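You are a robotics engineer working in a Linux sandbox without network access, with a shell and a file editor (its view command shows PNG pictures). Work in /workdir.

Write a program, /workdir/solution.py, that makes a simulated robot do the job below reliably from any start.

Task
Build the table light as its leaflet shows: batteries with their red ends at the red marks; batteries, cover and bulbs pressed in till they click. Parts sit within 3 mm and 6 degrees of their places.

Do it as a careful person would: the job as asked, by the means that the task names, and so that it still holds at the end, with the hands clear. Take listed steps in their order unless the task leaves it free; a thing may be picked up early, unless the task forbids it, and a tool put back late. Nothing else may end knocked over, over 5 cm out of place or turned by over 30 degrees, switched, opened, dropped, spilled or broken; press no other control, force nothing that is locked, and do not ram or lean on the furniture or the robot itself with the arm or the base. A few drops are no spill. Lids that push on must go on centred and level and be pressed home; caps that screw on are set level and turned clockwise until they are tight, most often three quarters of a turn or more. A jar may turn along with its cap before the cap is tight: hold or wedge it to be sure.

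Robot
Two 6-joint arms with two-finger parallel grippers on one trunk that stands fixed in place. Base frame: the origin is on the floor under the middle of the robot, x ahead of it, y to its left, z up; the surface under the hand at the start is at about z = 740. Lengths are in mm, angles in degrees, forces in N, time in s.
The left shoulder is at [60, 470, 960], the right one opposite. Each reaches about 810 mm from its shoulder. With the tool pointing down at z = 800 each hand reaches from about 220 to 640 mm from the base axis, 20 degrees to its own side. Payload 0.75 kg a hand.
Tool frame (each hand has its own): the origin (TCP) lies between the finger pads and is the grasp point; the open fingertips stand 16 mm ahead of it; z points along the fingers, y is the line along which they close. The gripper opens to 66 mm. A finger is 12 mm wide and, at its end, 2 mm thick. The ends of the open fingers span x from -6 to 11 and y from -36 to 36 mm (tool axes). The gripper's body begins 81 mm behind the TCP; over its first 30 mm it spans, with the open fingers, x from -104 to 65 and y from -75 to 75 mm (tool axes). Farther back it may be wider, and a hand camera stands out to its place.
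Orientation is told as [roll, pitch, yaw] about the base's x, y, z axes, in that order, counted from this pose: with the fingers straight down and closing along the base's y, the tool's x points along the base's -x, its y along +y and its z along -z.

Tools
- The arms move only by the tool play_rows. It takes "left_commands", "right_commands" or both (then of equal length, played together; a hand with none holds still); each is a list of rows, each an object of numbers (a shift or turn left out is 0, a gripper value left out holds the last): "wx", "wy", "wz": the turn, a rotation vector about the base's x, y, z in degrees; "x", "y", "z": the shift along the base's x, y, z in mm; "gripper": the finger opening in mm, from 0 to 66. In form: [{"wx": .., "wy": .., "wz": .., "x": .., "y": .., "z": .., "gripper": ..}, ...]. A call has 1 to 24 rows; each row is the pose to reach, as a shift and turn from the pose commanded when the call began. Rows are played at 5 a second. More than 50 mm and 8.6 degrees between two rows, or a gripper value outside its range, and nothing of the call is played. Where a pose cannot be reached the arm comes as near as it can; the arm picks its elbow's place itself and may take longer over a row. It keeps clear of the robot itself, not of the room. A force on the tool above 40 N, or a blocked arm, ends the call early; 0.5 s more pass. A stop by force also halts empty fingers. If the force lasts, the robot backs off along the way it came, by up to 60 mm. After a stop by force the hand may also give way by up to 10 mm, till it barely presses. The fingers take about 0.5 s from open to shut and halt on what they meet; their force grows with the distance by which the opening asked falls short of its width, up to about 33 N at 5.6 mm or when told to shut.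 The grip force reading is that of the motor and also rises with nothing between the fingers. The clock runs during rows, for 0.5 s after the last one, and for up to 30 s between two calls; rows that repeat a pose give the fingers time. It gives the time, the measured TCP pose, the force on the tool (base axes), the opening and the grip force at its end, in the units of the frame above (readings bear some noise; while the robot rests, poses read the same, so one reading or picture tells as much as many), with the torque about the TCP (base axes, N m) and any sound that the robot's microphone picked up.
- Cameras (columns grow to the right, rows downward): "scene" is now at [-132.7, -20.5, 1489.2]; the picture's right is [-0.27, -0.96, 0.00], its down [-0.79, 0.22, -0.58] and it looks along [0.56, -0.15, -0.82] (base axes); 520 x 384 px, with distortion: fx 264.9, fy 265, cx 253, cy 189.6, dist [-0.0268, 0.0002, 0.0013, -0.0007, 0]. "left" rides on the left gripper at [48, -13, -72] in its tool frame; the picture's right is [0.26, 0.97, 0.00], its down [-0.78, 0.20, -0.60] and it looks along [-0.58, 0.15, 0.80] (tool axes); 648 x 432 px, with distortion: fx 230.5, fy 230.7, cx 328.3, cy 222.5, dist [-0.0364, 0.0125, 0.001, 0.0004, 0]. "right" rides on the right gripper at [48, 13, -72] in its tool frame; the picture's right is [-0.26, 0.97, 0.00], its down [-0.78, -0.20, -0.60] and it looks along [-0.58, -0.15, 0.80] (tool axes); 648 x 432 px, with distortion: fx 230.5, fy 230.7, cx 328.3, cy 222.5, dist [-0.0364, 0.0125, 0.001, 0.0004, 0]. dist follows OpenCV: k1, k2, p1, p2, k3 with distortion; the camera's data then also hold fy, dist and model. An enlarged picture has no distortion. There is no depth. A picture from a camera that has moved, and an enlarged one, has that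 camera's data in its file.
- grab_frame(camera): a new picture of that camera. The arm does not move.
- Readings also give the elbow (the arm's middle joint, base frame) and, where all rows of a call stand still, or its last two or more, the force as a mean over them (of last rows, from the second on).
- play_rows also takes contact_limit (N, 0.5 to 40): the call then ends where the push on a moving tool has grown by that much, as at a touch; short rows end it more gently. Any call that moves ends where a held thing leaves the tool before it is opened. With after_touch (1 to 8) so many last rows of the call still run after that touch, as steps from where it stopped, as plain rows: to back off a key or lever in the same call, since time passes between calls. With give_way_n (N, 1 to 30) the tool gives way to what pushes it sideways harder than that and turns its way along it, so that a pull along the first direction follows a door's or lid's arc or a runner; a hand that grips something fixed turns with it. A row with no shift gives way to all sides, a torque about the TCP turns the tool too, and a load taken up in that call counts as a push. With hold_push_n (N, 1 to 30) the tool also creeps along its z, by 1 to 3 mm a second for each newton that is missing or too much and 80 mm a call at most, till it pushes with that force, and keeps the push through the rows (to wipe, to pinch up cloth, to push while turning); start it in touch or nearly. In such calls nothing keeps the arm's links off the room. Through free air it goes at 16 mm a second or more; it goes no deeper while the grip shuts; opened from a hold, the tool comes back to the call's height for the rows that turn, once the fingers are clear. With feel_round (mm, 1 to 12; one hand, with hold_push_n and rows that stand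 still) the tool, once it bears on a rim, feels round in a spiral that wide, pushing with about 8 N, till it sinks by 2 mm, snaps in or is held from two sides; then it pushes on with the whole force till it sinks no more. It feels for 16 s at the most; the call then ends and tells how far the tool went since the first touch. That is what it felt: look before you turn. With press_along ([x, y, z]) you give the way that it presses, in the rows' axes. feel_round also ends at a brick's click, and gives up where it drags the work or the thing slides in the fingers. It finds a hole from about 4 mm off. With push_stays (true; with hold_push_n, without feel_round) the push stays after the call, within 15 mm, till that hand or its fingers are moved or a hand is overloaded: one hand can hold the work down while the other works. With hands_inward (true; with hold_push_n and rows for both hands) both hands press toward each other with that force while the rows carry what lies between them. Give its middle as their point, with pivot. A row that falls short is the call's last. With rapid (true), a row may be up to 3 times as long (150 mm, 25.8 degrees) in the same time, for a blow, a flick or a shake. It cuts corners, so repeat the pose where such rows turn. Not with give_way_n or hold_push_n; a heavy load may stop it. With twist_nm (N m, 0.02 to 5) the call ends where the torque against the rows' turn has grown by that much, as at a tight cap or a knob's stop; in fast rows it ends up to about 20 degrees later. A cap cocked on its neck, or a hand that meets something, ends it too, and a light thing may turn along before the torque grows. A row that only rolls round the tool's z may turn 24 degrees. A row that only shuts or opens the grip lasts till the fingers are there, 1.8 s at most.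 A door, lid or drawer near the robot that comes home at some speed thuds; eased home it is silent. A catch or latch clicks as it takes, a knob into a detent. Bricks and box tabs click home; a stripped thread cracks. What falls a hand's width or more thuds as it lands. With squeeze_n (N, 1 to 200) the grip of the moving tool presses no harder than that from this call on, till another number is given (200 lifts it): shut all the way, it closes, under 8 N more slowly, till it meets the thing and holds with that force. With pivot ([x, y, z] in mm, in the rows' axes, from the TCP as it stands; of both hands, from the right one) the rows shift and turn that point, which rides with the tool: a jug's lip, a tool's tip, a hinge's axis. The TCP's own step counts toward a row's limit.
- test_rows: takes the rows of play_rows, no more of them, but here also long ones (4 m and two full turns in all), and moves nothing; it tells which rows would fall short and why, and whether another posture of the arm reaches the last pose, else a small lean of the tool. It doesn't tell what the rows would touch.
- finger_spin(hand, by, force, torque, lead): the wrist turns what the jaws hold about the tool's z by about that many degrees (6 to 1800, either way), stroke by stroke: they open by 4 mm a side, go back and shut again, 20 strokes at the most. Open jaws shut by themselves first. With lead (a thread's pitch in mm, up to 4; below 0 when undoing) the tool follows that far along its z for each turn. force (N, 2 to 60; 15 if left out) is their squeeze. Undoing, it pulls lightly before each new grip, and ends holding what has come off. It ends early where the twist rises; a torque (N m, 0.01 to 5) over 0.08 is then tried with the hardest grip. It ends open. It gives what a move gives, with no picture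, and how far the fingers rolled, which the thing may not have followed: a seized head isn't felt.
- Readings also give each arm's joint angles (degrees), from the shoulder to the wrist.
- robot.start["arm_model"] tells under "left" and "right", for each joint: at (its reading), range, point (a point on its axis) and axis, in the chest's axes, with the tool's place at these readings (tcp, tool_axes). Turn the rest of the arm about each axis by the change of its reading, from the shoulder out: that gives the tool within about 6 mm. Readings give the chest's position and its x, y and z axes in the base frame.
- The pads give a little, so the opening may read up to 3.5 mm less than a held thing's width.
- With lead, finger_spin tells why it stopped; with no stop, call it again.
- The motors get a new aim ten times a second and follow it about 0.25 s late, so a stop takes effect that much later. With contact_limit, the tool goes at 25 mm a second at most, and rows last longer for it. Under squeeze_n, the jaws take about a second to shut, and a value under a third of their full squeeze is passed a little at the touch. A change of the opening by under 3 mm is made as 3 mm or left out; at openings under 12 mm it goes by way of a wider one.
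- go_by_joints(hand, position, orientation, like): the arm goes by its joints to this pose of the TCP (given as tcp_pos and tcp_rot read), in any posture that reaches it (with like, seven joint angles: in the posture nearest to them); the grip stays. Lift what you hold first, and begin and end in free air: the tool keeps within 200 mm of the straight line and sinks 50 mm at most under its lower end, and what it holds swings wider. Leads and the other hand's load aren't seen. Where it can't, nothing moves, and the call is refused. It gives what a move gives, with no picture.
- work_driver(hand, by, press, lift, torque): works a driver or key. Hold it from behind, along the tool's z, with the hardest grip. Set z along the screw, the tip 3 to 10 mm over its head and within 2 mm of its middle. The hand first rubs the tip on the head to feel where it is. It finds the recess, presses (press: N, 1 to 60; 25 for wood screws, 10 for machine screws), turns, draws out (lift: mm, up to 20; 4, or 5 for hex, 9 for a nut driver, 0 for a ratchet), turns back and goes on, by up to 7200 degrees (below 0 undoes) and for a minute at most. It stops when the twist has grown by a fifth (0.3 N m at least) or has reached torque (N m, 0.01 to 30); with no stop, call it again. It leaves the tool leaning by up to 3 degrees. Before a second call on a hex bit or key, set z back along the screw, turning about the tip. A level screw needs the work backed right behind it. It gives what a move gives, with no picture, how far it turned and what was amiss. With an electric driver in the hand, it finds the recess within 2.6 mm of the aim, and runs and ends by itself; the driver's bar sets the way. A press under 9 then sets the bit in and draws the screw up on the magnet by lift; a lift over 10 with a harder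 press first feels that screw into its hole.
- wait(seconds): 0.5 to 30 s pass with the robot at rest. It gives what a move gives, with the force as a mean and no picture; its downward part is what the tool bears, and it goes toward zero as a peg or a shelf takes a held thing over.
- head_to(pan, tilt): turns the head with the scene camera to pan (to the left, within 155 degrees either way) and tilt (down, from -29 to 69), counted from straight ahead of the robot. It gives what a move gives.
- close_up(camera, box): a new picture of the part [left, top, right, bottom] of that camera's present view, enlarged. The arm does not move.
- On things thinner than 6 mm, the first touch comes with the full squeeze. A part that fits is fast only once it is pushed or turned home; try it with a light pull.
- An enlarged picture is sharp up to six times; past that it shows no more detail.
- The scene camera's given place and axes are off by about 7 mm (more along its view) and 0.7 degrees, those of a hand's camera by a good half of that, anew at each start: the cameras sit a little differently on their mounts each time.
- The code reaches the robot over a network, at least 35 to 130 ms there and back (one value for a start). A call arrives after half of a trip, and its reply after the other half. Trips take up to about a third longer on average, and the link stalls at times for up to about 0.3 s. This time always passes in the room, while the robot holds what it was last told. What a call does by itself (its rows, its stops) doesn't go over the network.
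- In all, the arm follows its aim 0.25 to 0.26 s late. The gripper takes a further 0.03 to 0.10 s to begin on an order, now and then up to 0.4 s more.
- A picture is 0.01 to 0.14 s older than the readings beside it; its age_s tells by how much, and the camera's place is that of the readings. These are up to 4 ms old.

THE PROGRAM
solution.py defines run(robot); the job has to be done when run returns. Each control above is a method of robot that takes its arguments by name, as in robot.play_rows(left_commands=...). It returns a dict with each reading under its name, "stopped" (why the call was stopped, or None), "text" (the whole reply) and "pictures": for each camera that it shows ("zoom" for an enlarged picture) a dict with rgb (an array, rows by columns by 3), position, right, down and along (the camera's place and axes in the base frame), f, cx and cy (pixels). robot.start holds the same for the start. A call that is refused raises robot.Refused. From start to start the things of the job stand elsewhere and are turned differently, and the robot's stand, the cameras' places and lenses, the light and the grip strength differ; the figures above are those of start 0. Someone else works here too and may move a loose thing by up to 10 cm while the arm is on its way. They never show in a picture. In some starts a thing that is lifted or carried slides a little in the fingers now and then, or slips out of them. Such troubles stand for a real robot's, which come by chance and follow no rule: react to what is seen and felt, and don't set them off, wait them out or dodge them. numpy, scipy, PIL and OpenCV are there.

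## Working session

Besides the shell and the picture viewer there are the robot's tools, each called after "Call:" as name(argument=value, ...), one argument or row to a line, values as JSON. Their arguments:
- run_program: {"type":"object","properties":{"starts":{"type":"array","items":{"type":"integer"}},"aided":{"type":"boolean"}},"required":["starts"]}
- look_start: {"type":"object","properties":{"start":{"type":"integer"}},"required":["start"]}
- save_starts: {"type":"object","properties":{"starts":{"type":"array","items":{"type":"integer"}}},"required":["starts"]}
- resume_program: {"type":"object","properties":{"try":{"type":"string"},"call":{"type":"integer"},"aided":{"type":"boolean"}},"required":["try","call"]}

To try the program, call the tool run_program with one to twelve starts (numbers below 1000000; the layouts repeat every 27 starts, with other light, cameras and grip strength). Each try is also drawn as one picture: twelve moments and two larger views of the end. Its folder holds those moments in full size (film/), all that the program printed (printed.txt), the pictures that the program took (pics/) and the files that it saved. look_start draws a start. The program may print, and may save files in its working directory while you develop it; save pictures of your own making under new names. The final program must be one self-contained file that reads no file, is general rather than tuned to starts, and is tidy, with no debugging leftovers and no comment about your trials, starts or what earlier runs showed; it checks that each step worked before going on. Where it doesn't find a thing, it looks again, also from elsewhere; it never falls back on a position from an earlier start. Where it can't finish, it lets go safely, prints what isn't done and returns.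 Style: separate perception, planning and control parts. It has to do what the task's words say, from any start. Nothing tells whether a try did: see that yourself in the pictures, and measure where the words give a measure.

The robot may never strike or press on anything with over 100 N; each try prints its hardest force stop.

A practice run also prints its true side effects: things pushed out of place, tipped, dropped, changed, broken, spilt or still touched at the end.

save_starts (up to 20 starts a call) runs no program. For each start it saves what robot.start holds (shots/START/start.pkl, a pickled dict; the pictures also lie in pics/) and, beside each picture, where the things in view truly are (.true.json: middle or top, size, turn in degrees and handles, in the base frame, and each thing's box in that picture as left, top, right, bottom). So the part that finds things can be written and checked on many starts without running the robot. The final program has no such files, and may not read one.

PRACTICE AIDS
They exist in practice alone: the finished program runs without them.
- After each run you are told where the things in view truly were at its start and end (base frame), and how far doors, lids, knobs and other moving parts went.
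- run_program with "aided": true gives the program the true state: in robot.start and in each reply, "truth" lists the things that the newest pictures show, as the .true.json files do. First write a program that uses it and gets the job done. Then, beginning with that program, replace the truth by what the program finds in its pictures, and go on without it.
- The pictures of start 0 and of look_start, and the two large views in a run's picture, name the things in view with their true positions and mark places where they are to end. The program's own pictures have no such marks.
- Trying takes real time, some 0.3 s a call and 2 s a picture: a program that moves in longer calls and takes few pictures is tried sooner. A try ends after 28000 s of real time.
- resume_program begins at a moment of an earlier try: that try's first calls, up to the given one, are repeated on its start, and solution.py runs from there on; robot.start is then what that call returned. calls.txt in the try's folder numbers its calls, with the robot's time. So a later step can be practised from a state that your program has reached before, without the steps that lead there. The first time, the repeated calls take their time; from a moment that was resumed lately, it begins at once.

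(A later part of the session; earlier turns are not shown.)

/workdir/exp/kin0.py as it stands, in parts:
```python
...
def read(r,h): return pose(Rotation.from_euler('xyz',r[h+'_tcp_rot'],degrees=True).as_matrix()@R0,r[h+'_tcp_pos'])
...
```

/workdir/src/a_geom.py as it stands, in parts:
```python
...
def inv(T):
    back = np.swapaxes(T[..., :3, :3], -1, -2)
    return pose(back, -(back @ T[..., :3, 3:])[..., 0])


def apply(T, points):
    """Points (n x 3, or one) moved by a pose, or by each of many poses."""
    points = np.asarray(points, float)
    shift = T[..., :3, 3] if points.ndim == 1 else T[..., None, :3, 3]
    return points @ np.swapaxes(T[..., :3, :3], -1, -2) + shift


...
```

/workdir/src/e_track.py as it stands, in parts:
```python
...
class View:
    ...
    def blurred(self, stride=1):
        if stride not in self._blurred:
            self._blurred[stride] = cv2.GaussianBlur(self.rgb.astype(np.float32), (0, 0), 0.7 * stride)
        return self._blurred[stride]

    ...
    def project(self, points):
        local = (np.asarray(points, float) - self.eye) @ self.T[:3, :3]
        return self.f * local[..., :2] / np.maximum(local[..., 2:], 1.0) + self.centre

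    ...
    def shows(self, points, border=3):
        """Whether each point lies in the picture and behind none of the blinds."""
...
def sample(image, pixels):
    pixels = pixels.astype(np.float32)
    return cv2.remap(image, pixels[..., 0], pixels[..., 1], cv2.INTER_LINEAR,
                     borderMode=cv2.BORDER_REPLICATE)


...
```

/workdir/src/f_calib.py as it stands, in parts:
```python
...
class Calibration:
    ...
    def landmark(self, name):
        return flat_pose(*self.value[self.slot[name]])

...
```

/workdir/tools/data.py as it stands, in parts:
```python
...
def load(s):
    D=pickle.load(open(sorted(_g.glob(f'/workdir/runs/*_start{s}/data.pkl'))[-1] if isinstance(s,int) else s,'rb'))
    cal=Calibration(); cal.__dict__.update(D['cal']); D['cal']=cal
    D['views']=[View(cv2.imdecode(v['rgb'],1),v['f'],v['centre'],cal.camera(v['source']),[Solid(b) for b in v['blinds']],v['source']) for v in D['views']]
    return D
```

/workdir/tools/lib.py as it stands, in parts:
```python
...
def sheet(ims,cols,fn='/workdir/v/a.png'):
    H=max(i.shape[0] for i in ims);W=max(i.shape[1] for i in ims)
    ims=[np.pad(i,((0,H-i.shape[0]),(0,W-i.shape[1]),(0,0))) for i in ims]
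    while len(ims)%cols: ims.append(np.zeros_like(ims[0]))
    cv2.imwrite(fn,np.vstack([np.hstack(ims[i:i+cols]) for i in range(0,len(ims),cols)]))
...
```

```bash
cd /workdir && cat src/j_room.py src/m_control.py exp/surv.py exp/dog.py tools/build.sh tools/lib.py tools/data.py tools/mock1.py
```

```text
# ======================================================================================
# Planning, part 1: the room, and ways through it
# ======================================================================================

FAR = 40.0
HAND_PAD = 4.0
WRIST_RADIUS = 36.0
TRANSIT_ROOM = 18.0


def block(name, xs, ys, zs, T=np.eye(4), berth=0.0, care=1.0):
    return Thing(name, Blocks([], plain=[(xs, ys, zs)]), T, berth, care)


TABLE = block("table", (-200, 1200), (-1200, 1200), (TABLE_Z - 100, TABLE_Z), berth=0.4, care=0.0)
TRUNK = block("trunk", (-300, 181), (-620, 620), (700, 858), berth=1.0, care=0.3)


def arm_points(arm, postures, opening, load=None):
    """Points over the hand, its wrist and a load (given in the tool frame) for each posture,
    and how far each point is to stay from things."""
    elbow, wrist, _, T = links(arm.hand, postures + arm.offsets)
    skin = gripper_skin(opening)
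    pads = np.r_[np.zeros(2 * len(FINGER_SKIN)), np.full(len(HAND_SKIN), HAND_PAD)]
    if load is not None:
        skin, pads = np.vstack([skin, load]), np.r_[pads, np.zeros(len(load))]
    forearm = wrist[:, None] + np.linspace(0, 0.6, 6)[:, None] * (elbow - wrist)[:, None]
    return np.concatenate([apply(T, skin), forearm], axis=1), np.r_[pads, np.full(6, WRIST_RADIUS)]


def gaps(points, pads, things):
    """For each set of points and each thing, the room between them beyond the thing's berth."""
    room = np.full((len(points), len(things)), FAR)
    lo, hi = points.min(axis=1) - WRIST_RADIUS, points.max(axis=1) + WRIST_RADIUS
    for k, thing in enumerate(things):
        corners = apply(thing.T, thing.corners)
        near_lo, near_hi = corners.min(axis=0) - FAR - thing.berth, corners.max(axis=0) + FAR + thing.berth
        sets = np.flatnonzero(np.all((hi > near_lo) & (lo < near_hi), axis=1))
        if len(sets):
            part = points[sets]
            i, j = np.nonzero(np.all((part > near_lo) & (part < near_hi), axis=2))
            np.minimum.at(room[:, k], sets[i], thing.distance(part[i, j]) - pads[j] - thing.berth)
    return room


def arm_gaps(arm, postures, opening, things, load=None):
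    """The gaps of the hand in each posture. The robot keeps clear of its trunk by its own
    readings, so that gap is also taken as the robot reckons it."""
    room = gaps(*arm_points(arm, postures, opening, load), things)
    if TRUNK in things:
        said = apply(forward(arm.hand, postures), gripper_skin(opening)[::3])
        k = things.index(TRUNK)
        room[:, k] = np.minimum(room[:, k], gaps(said, np.full(said.shape[1], 3.0), [TRUNK])[:, 0])
    return room


def crowding(room, things):
    """What it costs to come so near to the things; without bound where one would be touched."""
    care = np.array([thing.care for thing in things])
    cost = (care * np.exp(-np.maximum(room, 0) / 5.0)).sum(axis=1)
    return np.where(room.min(axis=1) < 0, np.inf, cost)


def in_steps(hand, postures, mm, degrees):
    """The path through the postures, straight in the joints, cut into steps no longer than given."""
    path = [np.asarray(postures[0], float)]
    for a, b in zip(postures, postures[1:]):
        fine = np.linspace(a, b, 41)
        T = forward(hand, fine)
        shift = np.linalg.norm(np.diff(T[:, :3, 3], axis=0), axis=1) / mm
        trace = np.einsum("nij,nij->n", T[1:, :3, :3], T[:-1, :3, :3])
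        turn = np.degrees(np.arccos(np.clip((trace - 1) / 2, -1, 1))) / degrees
        swing = np.abs(b - a).max() / 40 / (1.5 * degrees)
        done = np.r_[0, np.cumsum(np.maximum(np.maximum(shift, turn), swing) + 1e-9)]
        marks = np.linspace(0, done[-1], int(np.ceil(done[-1])) + 1)[1:]
        path += [a + (b - a) * share for share in np.interp(marks, done, np.linspace(0, 1, 41))]


def raised(arm, q, height):
    """The posture with the tool so much higher, drawn in if the arm is too short for that."""
    T = arm.tool_at(q)
    inward = unit((SHOULDER[arm.hand] - T[:3, 3]) * [1, 1, 0])
    for share in (0.0, 0.25, 0.5, -0.3):
        higher = arm.posture_for(shifted(T, height * (UP + share * inward)))
        if joint_room(higher) > -3 and np.abs(higher - q).max() < 20 + 0.25 * height:
            return higher
    return q - [0, height / 9, 0, 0, 0, 0]


def route(arm, goal, things, opening, load=None):
    """Postures that lead from the arm's to the goal, and the least room along them."""
    def room_along(postures):
        path = in_steps(arm.hand, postures, 12, 4)
        return arm_gaps(arm, path, opening, things, load).min(axis=1), path

    start, best = arm.q, (-np.inf, None)
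    ends = arm_gaps(arm, np.array([start, goal]), opening, things, load).min(axis=1)
    lifts = [(0, 0), (0, 50), (50, 0), (50, 50), (50, 110), (110, 50), (110, 110), (180, 180)]
    ways = [[start, raised(arm, start, a), raised(arm, goal, b), goal] for a, b in lifts]
    ways.append([start, raised(arm, start, 130), READY, raised(arm, goal, 130), goal])
    for way in ways:
        way = [q for i, q in enumerate(way) if i == 0 or np.abs(q - way[i - 1]).max() > 0.05]
        if len(way) < 2:
            return [goal], ends.min()
        room, path = room_along(way)
        gone = np.r_[0, np.cumsum(np.linalg.norm(np.diff(forward(arm.hand, path)[:, :3, 3], axis=0), axis=1))]
        wanted = np.minimum(ends[0] + 0.12 * gone, ends[1] + 0.12 * (gone[-1] - gone)) - 2
        spare = (room - np.minimum(wanted, TRANSIT_ROOM)).min()
        if spare > best[0]:
            best = (spare, way[1:], room.min())
        if spare >= 0:
            break
    return best[1:]


def viewpoints(arm, target, distance, direction, lean):
    """Postures from which the hand's camera sees the target from about that direction."""
    sight = unit([-0.2, -0.05 * SIDE[arm.hand], 1.0])
    swing = np.cross(-UP, unit(direction))
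    toward = rot(unit(swing) * angle_between(-UP, direction))
    R = np.array([toward @ rot(tilt * about(2, around)[0]) @ about(2, roll) @ TOOL_DOWN
                  for tilt in np.linspace(0, lean, 3) for around in range(0, 360, 45 if tilt else 360)
                  for roll in range(0, 360, 24)])
    q = arm.posture_for(pose(R, target - R @ (arm.mount[:3, 3] + distance * sight)))
    return q[joint_room(q) > 6]


def in_sight(arm, postures, points, opening):
    """For each posture, which of the points the hand's camera sees past its fingers."""
    local = apply(inv(arm.tool_at(postures) @ arm.mount), points)
    slopes = local[..., :2] / np.maximum(local[..., 2:], 1.0)
    seen = (np.abs(slopes[..., 0]) < 0.95) & (slopes[..., 1] > -0.93) & (slopes[..., 1] < 0.4)
    for blind in finger_blinds(arm.mount, opening):
        seen[seen] = ~blind.hides(local[seen], np.zeros(3), 0.0)
    return seen


# ======================================================================================
# Control, part 1: moving a soft arm
# ======================================================================================

# A joint rests short of its aim, by LAG_UP after it went up and by LAG_DOWN after it went down.
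LAG_UP = np.array([0.25, -0.35, -0.05, 0.25, 0.2, 0.4])
LAG_DOWN = np.array([-0.3, -1.6, -1.2, -0.2, -0.2, -0.35])
STIFFNESS = np.array([3.5, 3.8, 4.5, 1.0, 2.2, 0.5])  # N m for a degree
STEP_NOISE = np.array([0.06, 0.13, 0.13, 0.12, 0.12, 0.12])


class Trouble(Exception):
    """A step did not go as planned."""


class Arm:
    """One arm: what it reads, what it is told, and where that truly puts the tool."""

    def __init__(self, robot, hand, calibration):
        self.robot, self.hand, self.calibration = robot, hand, calibration
        self.take(robot.start)
        self.said_mount = inv(forward(hand, self.q)) @ said_pose(robot.start["pictures"][hand])
        self.aim, self.slack, self.opening = self.q.copy(), np.zeros(6), FULL_OPENING
        self.clicks, self.load = 0, None

    def take(self, reply):
        self.reply, self.q = reply, read_posture(reply, self.hand)
        self.width = reply[self.hand + "_width"]
        self.force = np.array(reply[self.hand + "_ft_force"], float)

    @property
    def offsets(self):
        return self.calibration.offsets(self.hand)

    @property
    def mount(self):
        return self.said_mount @ self.calibration.mount_error(self.hand)

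    @property
    def tool(self):
        return self.tool_at(self.q)

    def tool_at(self, q):
        return forward(self.hand, q + self.offsets)

    def posture_for(self, T):
        return inverse(self.hand, T) - self.offsets

    def reset_to(self, q):
        """Goes to a posture by the robot's own way, which leaves no doubt about the aim."""
        T = forward(self.hand, q)
        turn = Rotation.from_matrix(T[:3, :3] @ TOOL_DOWN).as_euler("xyz", degrees=True)
        before = self.q
        self.take(self.robot.go_by_joints(hand=self.hand, position=T[:3, 3].tolist(), orientation=turn.tolist(),
                                          like=np.insert(q, 2, 0.0).tolist()))
        self.aim, self.slack = np.array(q, float), np.clip(self.q - before, -1, 1)

    def play(self, aims, opening=None, **options):
        """Plays one row for each aim. Raises Trouble if the arm is stopped or falls short."""
        self.opening = self.opening if opening is None else float(np.clip(opening, 0, FULL_OPENING))
        for first in range(0, len(aims), 24):
            part, origin = aims[first:first + 24], forward(self.hand, self.aim)
            rows = [dict(zip(("x", "y", "z", "wx", "wy", "wz"), twist_between(origin, T).tolist()))
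                    for T in forward(self.hand, np.array(part))]
            if opening is not None:
                rows = [dict(row, gripper=self.opening) for row in rows]
            self.take(self.robot.play_rows(**{self.hand + "_commands": rows}, **options))
            self.clicks += "click" in self.reply["text"]
            short = [key for key in self.reply if "out of reach" in key]
            if self.reply["stopped"] or short:
                self.aim, self.slack = self.q.copy(), np.zeros(6)
                raise Trouble(self.reply["stopped"] or short[0])
            for aim in part:
                self.slack = np.clip(self.slack + 2 * (aim - self.aim) / (LAG_UP - LAG_DOWN), -1, 1)
                self.aim = np.array(aim)

    def follow(self, postures, opening=None, speed=44.0, rest=0):
        """Moves through the postures at up to speed mm a row, aiming ahead by the joints' lag."""
        slack, aims, at = self.slack, [], self.q
        for goal in postures:
            for q in in_steps(self.hand, [at, goal], speed, 7.0 * speed / 44)[1:]:
                slack = np.clip(slack + 3 * (q - at) / (LAG_UP - LAG_DOWN), -1, 1)
                aims.append(q + LAG_DOWN + (slack + 1) / 2 * (LAG_UP - LAG_DOWN))
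                at = q
            aims.append(aims[-1])
        aims = in_steps(self.hand, [self.aim, *aims[:-1]], *((140, 24) if speed > 50 else (49, 8.4)))[1:]
        self.play([*aims, *[aims[-1]] * rest], opening, **({"rapid": True} if speed > 50 else {}))

    def set_opening(self, opening):
        self.play([self.aim] * 3, opening)
LIMIT=900
import pickle
def run(robot):
    cal=Calibration(); eyes=Eyes(robot,cal); arms={h:Arm(robot,h,cal) for h in SIDE}; D=dict(views=[],truth=[])
    def keep(v): D['views'].append(dict(rgb=cv2.imencode('.png',v.rgb)[1],f=v.f,centre=v.centre,source=v.source,blinds=[b.corners for b in v.blinds]))
    class R:
        start=robot.start
        def __getattr__(s,k): return getattr(robot,k)
        def close_up(s,**k):
            r=robot.close_up(**k); D['truth']+=r.get('truth',[]); return r
    eyes.robot=R()
    try:
        for a in arms.values(): a.reset_to(PARKED)
        eyes.aim_head(); v=eyes.overview(); keep(v); D['whole']=eyes.whole
        base,f=find_base(v); y=base.T[1,3]
        tray,f2=find_mat(v,'tray',TRAY,y+np.arange(190,350,60)); mat,f3=find_mat(v,'mat',MAT,y-np.arange(190,350,60))
        marks=[base,tray,mat]
        for t,g in zip(marks,(f,f2,f3)): cal.add_landmark(t.name,t.T); cal.sight(v,t.name,g)
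        cal.solve()
        keep(eyes.from_head([(base.T[0,3]+dx,y+dy,z) for dx,z in((120,740),(380,1000)) for dy in(-270,270)]))
        roof=block('roof',(150,760),(-700,700),(700,875)); wall=block('wall',(base.T[0,3]+170,1000),(y-300,y+300),(700,1200))
        things=[roof,wall,TRUNK]
        for h,a in arms.items():
            side=tray if h=='left' else mat
            spots=apply(side.T,[(x,y_,10) for x in range(-200,201,40) for y_ in range(-160,161,40)]); seen=np.zeros(len(spots))
            plan=[(side,(0,0),330,20),(base,(0,0),260,45),(side,(110,0),290,30),(side,(-130,0),290,30),(base,(0,0),230,55),(side,(0,0),300,35)]
            for thing,(x,y_),d,lean in plan:
                tgt=apply(thing.T,[x,y_,15]); q=np.vstack([viewpoints(a,tgt,d*k,-UP,lean) for k in(1,1.25)])
                if len(q): q=q[arm_gaps(a,q,66,things).min(axis=1)>0]
                if not len(q): continue
                eye=(a.tool_at(q)@a.mount)[:,:3,3]; ray=eye[:,None]-spots
                cover=in_sight(a,q,spots,66)*np.clip((unit(ray)[...,2]-.6)/.3,0,1)
                score=np.array([cal.gain((h,x,forward(h,x)@a.said_mount),tgt,thing.name) for x in q])-np.abs(q-a.q).max(axis=1)/100
                if thing is side: score+=20*(cover*.3**seen).mean(axis=1)
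                i=score.argmax(); seen+=cover[i]; q=q[i]
                way,room=route(a,q,things,66); a.follow(way,speed=90,rest=1)
                pts=spots if thing is side else apply(base.T,base.corners)
                v=eyes.from_hand(a,np.vstack([tgt,pts[in_sight(a,a.q[None],pts,66)[0]]]),0.55); keep(v); out=[]
                for t in sorted(marks,key=lambda t:t is not thing):
                    v.T=cal.camera(v.source); t.T=cal.landmark(t.name)
                    if len(visible_edges(v,t.shape,t.T))<50 or v.scale(t.centre)<.7: continue
                    dbt=cal.doubt(v.source,t.centre,t.name)
                    g=track(t,[v],(),dbt*2); g=align(t,[v],(),dbt*2+spread(3,3,3,1,1,1),2,g.T)
                    out.append((t.name,round(g.share,2),g.count,np.round(twist_between(t.T,g.T,t.centre),1).tolist()))
                    if g.share>.6 and g.count>50: cal.sight(v,t.name,g); cal.solve()
                D.setdefault('log',[]).append((h,np.round(q).tolist(),round(room),out))
            D[h]=seen
            way,room=route(a,PARKED,things,66); a.follow(way,speed=90)
    finally:
        D['cal']=dict(slot=cal.slot,value=cal.value,cov=cal.cov); D['mount']={h:a.said_mount for h,a in arms.items()}
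        pickle.dump(D,open('data.pkl','wb'))

_run=run
def run(robot):
    import signal,threading,os,sys
    def boom(*a): raise TimeoutError('watchdog')
    try: signal.signal(signal.SIGALRM,boom); signal.alarm(LIMIT)
    except Exception as e: print('no alarm',e)
    def die(): print('watchdog kill'); sys.stdout.flush(); os._exit(3)
    t=threading.Timer(LIMIT+30,die); t.daemon=True; t.start()
    try: _run(robot)
    finally: t.cancel(); signal.alarm(0)
#!/bin/sh
# build.sh [exp files...]: sources + extras + watchdog -> solution.py
cd /workdir; cat src/*.py "$@" exp/dog.py > solution.py; python3 -m py_compile solution.py
import glob as _g,pickle,sys,json,time,os
for _f in sorted(_g.glob('/workdir/src/*.py')): exec(compile(open(_f).read(),_f,'exec'))
np.set_printoptions(precision=2,suppress=True,linewidth=170)
sys.path.insert(0,'/workdir/tools')
def draw(view,rows_list,scale=1,box=None):
    im=cv2.resize(view.rgb[...,::-1],None,fx=scale,fy=scale,interpolation=cv2.INTER_CUBIC)
    for rows,c in zip(rows_list,[(0,255,0),(255,255,0),(255,0,255),(0,255,255)]*19):
        if len(rows):
            for p in view.project(rows[:,:3]):
                if np.abs(p).max()<1e4: cv2.circle(im,tuple((((p+.5)*scale-.5)*16).astype(int).tolist()),10,c,-1,cv2.LINE_AA,4)
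    if box is not None: x0,y0,x1,y1=(np.maximum(np.array(box),0)*scale).astype(int); im=im[y0:y1,x0:x1]
    return im
def sheet(ims,cols,fn='/workdir/v/a.png'):
    H=max(i.shape[0] for i in ims);W=max(i.shape[1] for i in ims)
    ims=[np.pad(i,((0,H-i.shape[0]),(0,W-i.shape[1]),(0,0))) for i in ims]
    while len(ims)%cols: ims.append(np.zeros_like(ims[0]))
    cv2.imwrite(fn,np.vstack([np.hstack(ims[i:i+cols]) for i in range(0,len(ims),cols)]))
def mkview(p):
    U,_,V=np.linalg.svd(np.c_[p['right'],p['down'],p['along']])
    return View(p['rgb'],p['f'],(p['cx'],p['cy']),pose(U@V,p['position']))
exec(open('/workdir/tools/lib.py').read())
def load(s):
    D=pickle.load(open(sorted(_g.glob(f'/workdir/runs/*_start{s}/data.pkl'))[-1] if isinstance(s,int) else s,'rb'))
    cal=Calibration(); cal.__dict__.update(D['cal']); D['cal']=cal
    D['views']=[View(cv2.imdecode(v['rgb'],1),v['f'],v['centre'],cal.camera(v['source']),[Solid(b) for b in v['blinds']],v['source']) for v in D['views']]
    return D
"""dry run: kinematic arms, real scene tiles of runs/007_start6, blank hand pictures"""
src=open('/workdir/tools/mock0.py').read(); a=src.index('for st in sys.argv'); exec(src[:a])
S=pickle.load(open('/workdir/runs/007_start6/survey.pkl','rb'))
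class M(Mock):
    k=0
    def grab_frame(s,camera): return s.rep(pictures=S[0]['pictures']) if camera=='scene' else Mock.grab_frame(s,camera)
    def close_up(s,camera,box):
        assert all(isinstance(b,int) for b in box)
        if camera!='scene': return Mock.close_up(s,camera,box)
        s.k+=1; return s.rep(pictures=S[1+s.k%(len(S)-1)]['pictures'])
m=M(6); G={}; exec(open('/workdir/solution.py').read(),G); os.makedirs('/tmp/mock',exist_ok=True); os.chdir('/tmp/mock'); t=time.time(); G['run'](m); print('mock calls',m.n,'sim',round(m.t),'cpu',round(time.time()-t,1))
```

View /workdir/start0/pics/000_scene.png

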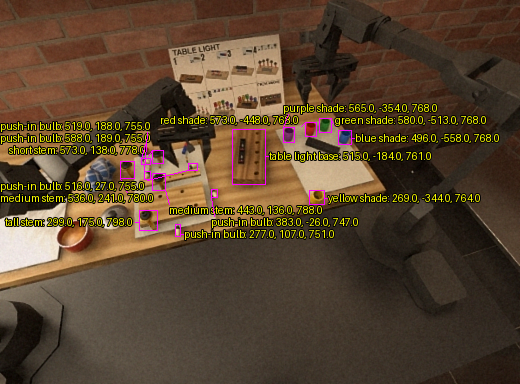

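```bash
cd /workdir && cat > /tmp/a.py <<'E'
exec(open('/workdir/tools/data.py').read())
D=load(0)
print([ (v.source[0],v.rgb.shape,round(v.f)) for v in D['views']])
cv2.imwrite('v/a.png',D['views'][0].rgb[...,::-1])
sheet([v.rgb[...,::-1] for v in D['views'][2:8]],3,'v/b.png')
seen={}
for t in D['truth']: seen[json.dumps({k:v for k,v in t.items() if k not in('box',)})]=1
for k in list(seen)[:40]: print(k[:250])
E
python3 /tmp/a.py
```

```text
[('scene', (721, 1895, 3), 1300), ('scene', (385, 520, 3), 970), ('left', (436, 648, 3), 400), ('left', (436, 648, 3), 400), ('left', (436, 648, 3), 400), ('left', (436, 648, 3), 400), ('left', (436, 648, 3), 400), ('right', (436, 648, 3), 400), ('right', (436, 648, 3), 400), ('right', (436, 648, 3), 400), ('right', (436, 648, 3), 400), ('right', (436, 648, 3), 400), ('right', (436, 648, 3), 400)]
{"name": "table light base", "centre": [515.0, -184.0, 761.0], "size": [250.0, 110.0, 42.0], "yaw": 163.0, "tilt": 0, "foot_top_z": [740.0, 782.0]}
{"name": "short stem", "centre": [573.0, 138.0, 778.0], "size": [39.0, 39.0, 60.0], "yaw": -135.0, "tilt": 0, "foot_top_z": [748.0, 807.0]}
{"name": "red shade", "centre": [573.0, -448.0, 768.0], "size": [38.0, 37.0, 40.0], "yaw": 146.0, "tilt": 0, "foot_top_z": [748.0, 788.0]}
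{"name": "medium stem", "centre": [536.0, 241.0, 780.0], "size": [39.0, 39.0, 80.0], "yaw": -28.0, "tilt": 0, "foot_top_z": [740.0, 819.0]}
{"name": "yellow shade", "centre": [269.0, -344.0, 764.0], "size": [38.0, 37.0, 40.0], "yaw": -172.0, "tilt": 15, "foot_top_z": [739.0, 789.0]}
{"name": "tall stem", "centre": [299.0, 175.0, 798.0], "size": [39.0, 39.0, 100.0], "yaw": -161.0, "tilt": 0, "foot_top_z": [748.0, 847.0]}
{"name": "green shade", "centre": [580.0, -513.0, 768.0], "size": [38.0, 37.0, 40.0], "yaw": 27.0, "tilt": 0, "foot_top_z": [748.0, 788.0]}
{"name": "medium stem", "centre": [443.0, 136.0, 788.0], "size": [39.0, 39.0, 80.0], "yaw": -179.0, "tilt": 0, "foot_top_z": [748.0, 827.0]}
{"name": "purple shade", "centre": [565.0, -354.0, 768.0], "size": [38.0, 37.0, 40.0], "yaw": 156.0, "tilt": 0, "foot_top_z": [748.0, 788.0]}
{"name": "short stem", "centre": [637.0, -15.0, 770.0], "size": [39.0, 39.0, 60.0], "yaw": 16.0, "tilt": 0, "foot_top_z": [740.0, 799.0]}
{"name": "blue shade", "centre": [496.0, -558.0, 768.0], "size": [38.0, 37.0, 40.0], "yaw": 27.0, "tilt": 0, "foot_top_z": [748.0, 788.0]}
{"name": "push-in bulb", "centre": [588.0, 189.0, 755.0], "size": [15.0, 15.0, 39.0], "yaw": -18.0, "tilt": 86, "foot_top_z": [745.0, 765.0]}
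{"name": "push-in bulb", "centre": [383.0, -26.0, 747.0], "size": [15.0, 15.0, 39.0], "yaw": 74.0, "tilt": 86, "foot_top_z": [737.0, 757.0]}
{"name": "push-in bulb", "centre": [519.0, 188.0, 755.0], "size": [15.0, 15.0, 39.0], "yaw": -89.0, "tilt": 86, "foot_top_z": [745.0, 765.0]}
{"name": "push-in bulb", "centre": [516.0, 27.0, 755.0], "size": [15.0, 15.0, 39.0], "yaw": 174.0, "tilt": 86, "foot_top_z": [745.0, 765.0]}
{"name": "push-in bulb", "centre": [277.0, 107.0, 751.0], "size": [15.0, 15.0, 39.0], "yaw": -163.0, "tilt": 116, "foot_top_z": [735.0, 768.0]}
```

View /workdir/v/a.png

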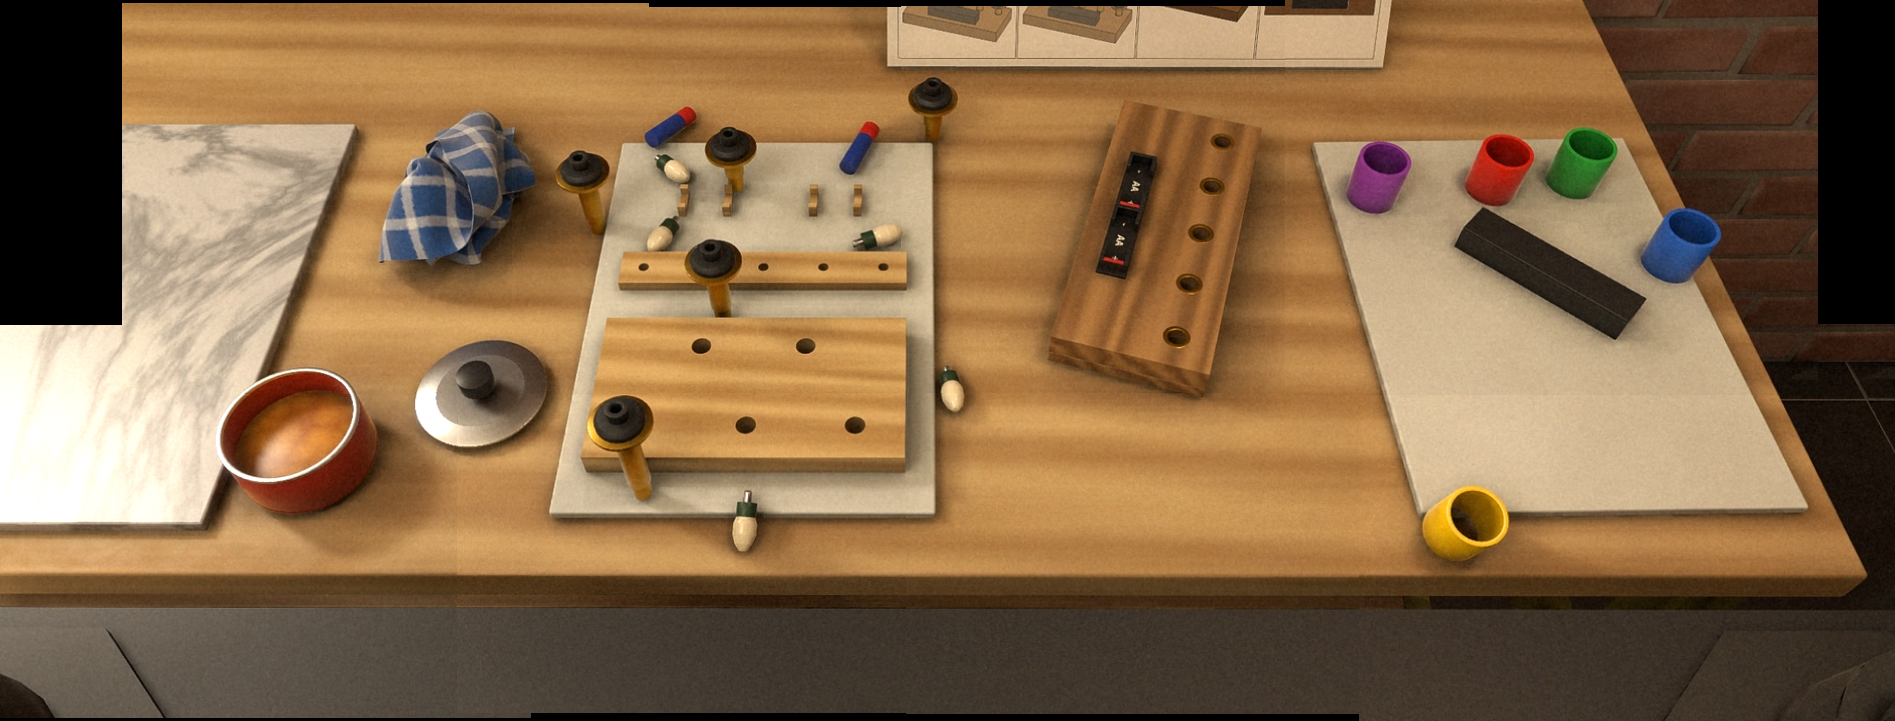

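View /workdir/v/b.png

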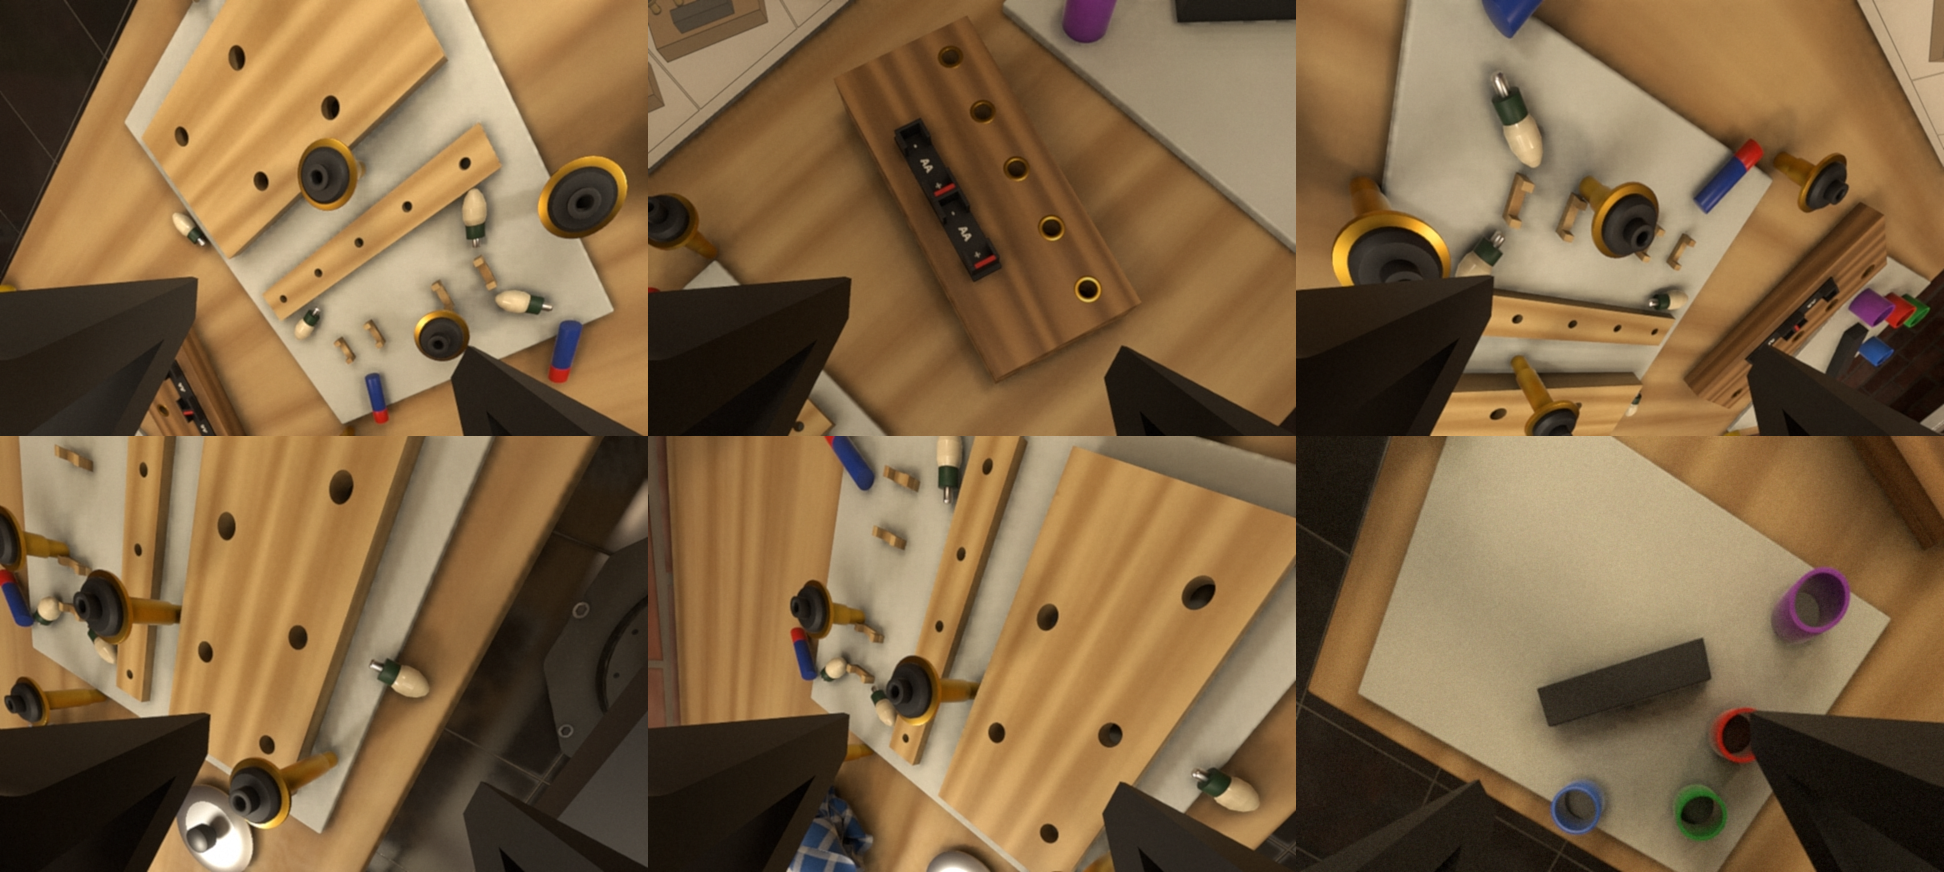

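```bash
cd /workdir && cat > /tmp/a.py <<'E'
exec(open('/workdir/tools/data.py').read())
ims=[]
for s in [1,2,3,4,5,6,7,8,9,10,11,13]:
    D=load(s); im=D['views'][0].rgb[20:640,150:1850,::-1].copy(); cv2.putText(im,str(s),(10,60),0,2,(255,255,255),4)
    ims.append(cv2.resize(im,None,fx=.58,fy=.58,interpolation=cv2.INTER_AREA))
sheet(ims[:6],2,'v/a.png'); sheet(ims[6:],2,'v/b.png')
E
python3 /tmp/a.py
```

```text
(no output)
```

View /workdir/v/a.png

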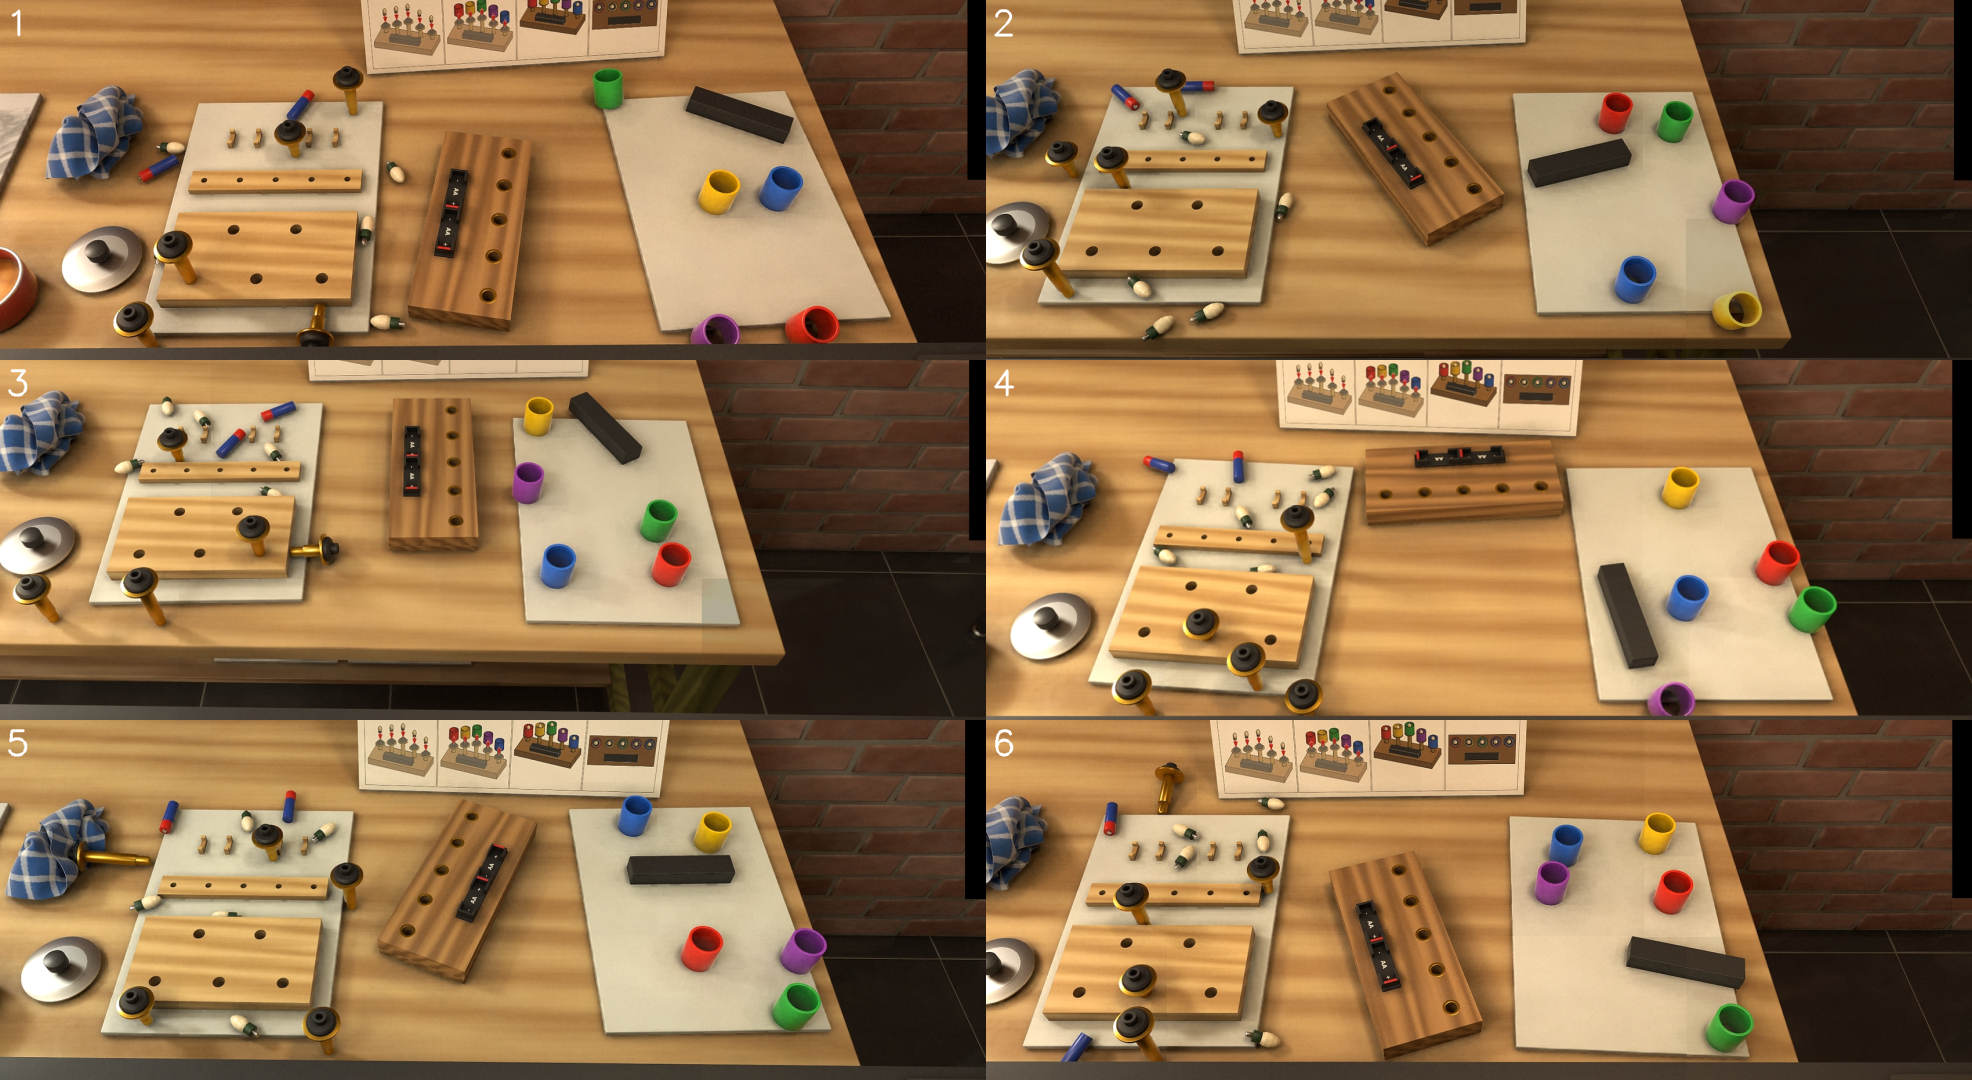

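View /workdir/v/b.png

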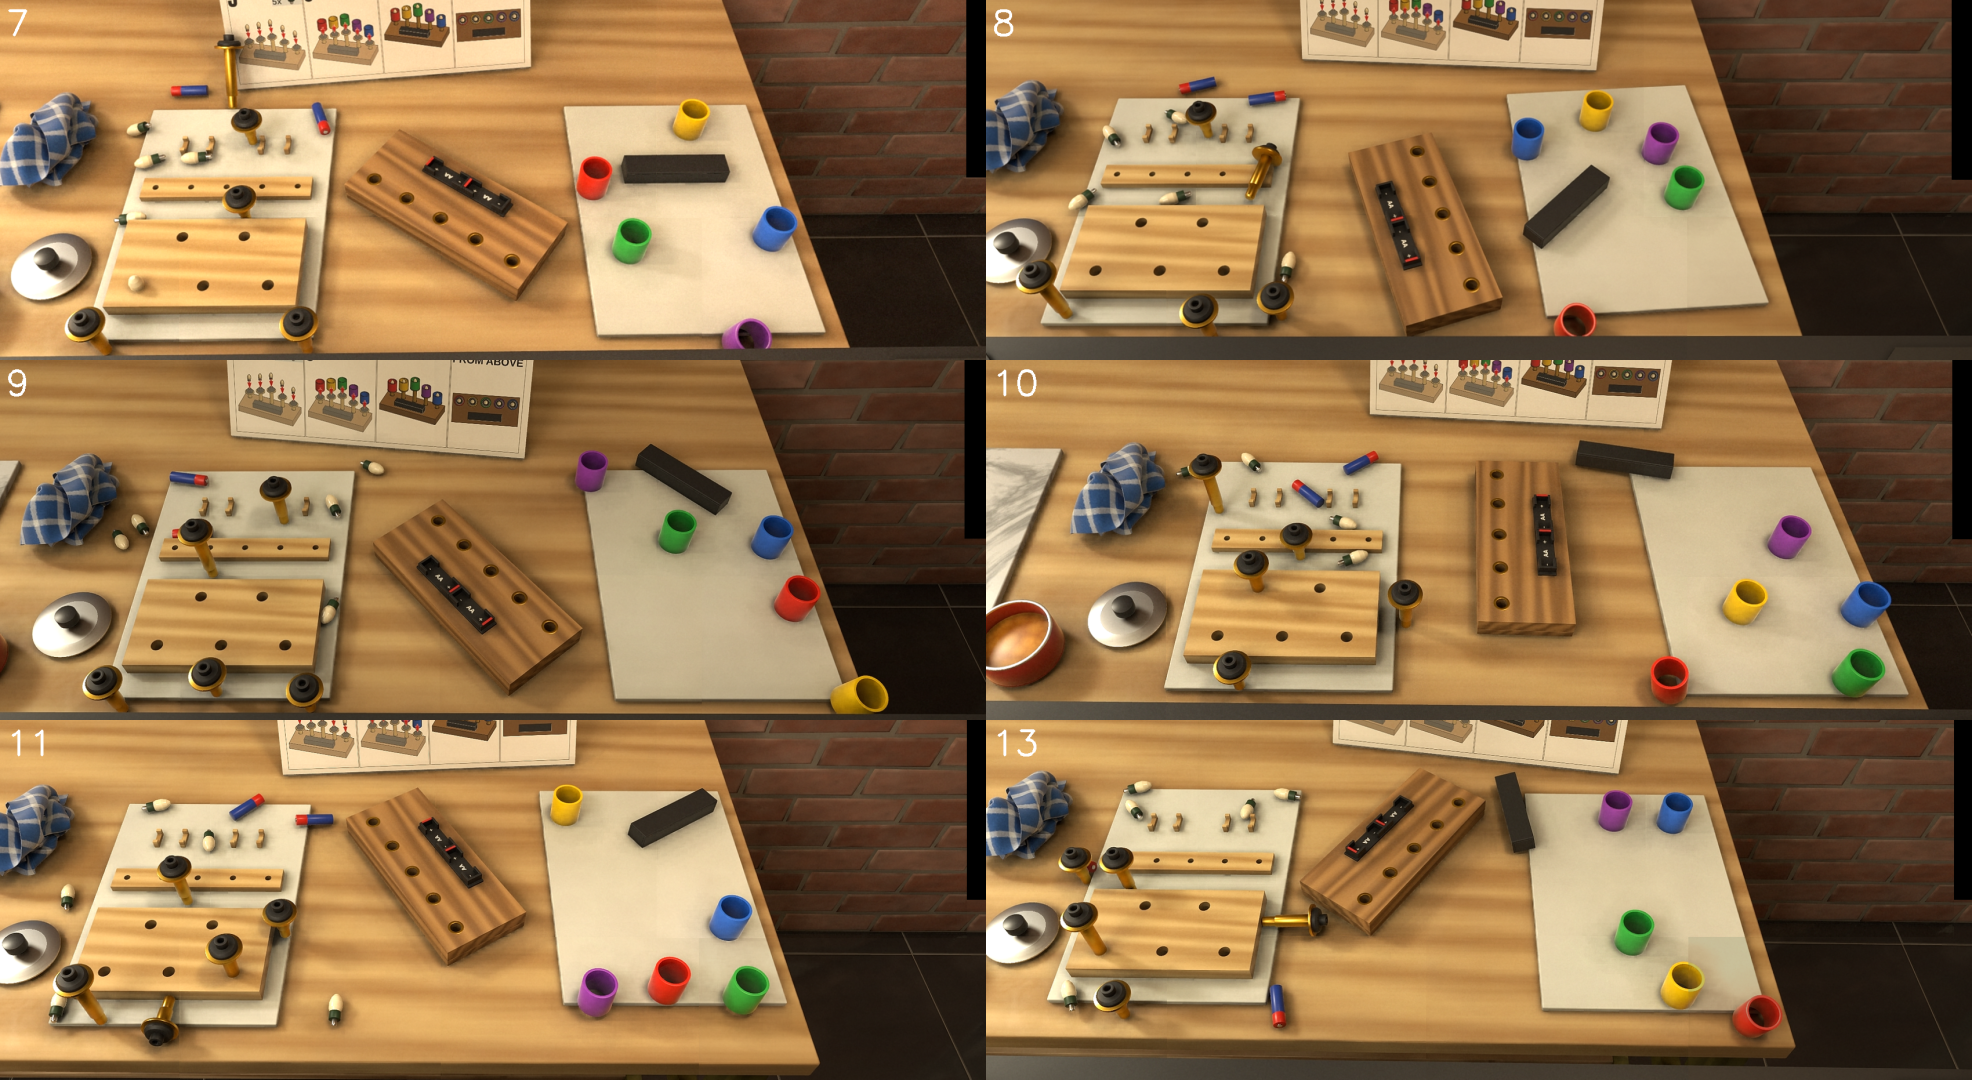

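```bash
cd /workdir && cat > /tmp/a.py <<'E'
exec(open('/workdir/tools/data.py').read())
def med(v,pts):
    pts=pts[v.shows(pts)]
    return np.median(sample(v.blurred(),v.project(pts)[None])[0],axis=0) if len(pts)>15 else np.full(3,np.nan)
rows=[]
for s in [0,1,2,3,4,5,6,7,8,9,10,11,13]:
    D=load(s); c=D['cal']; B,Tr,M=[c.landmark(n) for n in('base','tray','mat')]
    g=lambda xs,ys,z:np.array([(x,y,z) for x in xs for y in ys],float)
    mat=np.vstack([apply(M,g(range(-160,161,10),range(-115,116,10),8)),apply(Tr,g(range(55,161,10),range(-115,116,10),8))])
    rack=apply(Tr,g(range(-135,-30,10),range(-100,101,10),27)); base=apply(B,g(range(-120,121,10),range(-10,16,5),30))
    tab=g(range(310,620,10),range(-400,400,10),740)
    for T,h in((B,(140,70)),(Tr,(185,140)),(M,(185,140))): tab=tab[np.any(np.abs(apply(inv(T),tab)[:,:2])>h,axis=1)]
    for v in D['views']:
        m=med(v,mat); rows.append(np.r_[m,med(v,tab)/m,med(v,rack)/m,med(v,base)/m])
rows=np.array(rows); print(np.nanpercentile(rows,[5,25,50,75,95],axis=0))
D=load(0); v=D['views'][0]; w=np.median(v.blurred()[420:480,1550:1700].reshape(-1,3),axis=0); print(w)
P=dict(boss=(608,425),boss2=(700,268),dish=(595,435),shaft=(637,478),shaft2=(592,212),glass=(745,535),collar=(745,510),collar2=(868,240),blue=(853,158),red=(868,130),purple=(1372,197),reds=(1495,190),green=(1572,185),blues=(1672,265),yellow=(1445,540),cover=(1550,275),cloth=(400,245),pot=(300,497),hole=(745,425))
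for k,(x,y) in P.items(): print(k,v.blurred()[y,x]/w)
v=D['views'][4]; w=np.median(v.blurred()[20:60,130:180].reshape(-1,3),axis=0); print(w)
P=dict(boss=(320,222),dish=(345,195),dish2=(300,240),shaft=(68,195),glass=(228,140),collar=(215,107),blue=(420,188),red=(452,153),pin=(205,85))
for k,(x,y) in P.items(): print(k,v.blurred()[y,x]/w)
E
python3 /tmp/a.py
```

```text
[[141.61 126.08  98.58   0.79   0.62   0.44   0.95   0.77   0.52   0.68   0.49   0.33]
 [159.43 141.71 111.49   0.85   0.68   0.48   1.02   0.84   0.59   0.73   0.54   0.36]
 [172.13 152.04 119.87   0.88   0.71   0.51   1.05   0.87   0.62   0.76   0.56   0.38]
 [183.34 164.07 131.22   0.91   0.74   0.54   1.07   0.89   0.64   0.79   0.6    0.41]
 [211.89 186.56 148.39   0.99   0.81   0.6    1.19   1.03   0.77   0.87   0.69   0.51]]
[209.91 183.87 146.79]
boss [0.29 0.3  0.32]
boss2 [0.32 0.32 0.33]
dish [1.21 1.04 0.44]
shaft [0.66 0.47 0.12]
shaft2 [0.62 0.43 0.09]
glass [1.02 0.97 0.84]
collar [0.38 0.45 0.4 ]
collar2 [0.25 0.31 0.24]
blue [0.21 0.28 0.68]
red [0.87 0.16 0.1 ]
purple [0.56 0.26 0.69]
reds [0.68 0.18 0.13]
green [0.23 0.55 0.25]
blues [0.22 0.4  0.82]
yellow [0.96 0.79 0.04]
cover [0.25 0.23 0.24]
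cloth [0.32 0.48 0.83]
pot [0.49 0.19 0.11]
hole [0.25 0.19 0.08]
[179.06 163.39 135.43]
boss [0.36 0.35 0.36]
dish [0.3  0.21 0.1 ]
dish2 [0.7  0.51 0.14]
shaft [0.52 0.33 0.09]
glass [1.26 1.19 1.07]
collar [0.31 0.39 0.32]
blue [0.27 0.34 0.7 ]
red [0.86 0.2  0.15]
pin [1.09 1.08 1.11]
```

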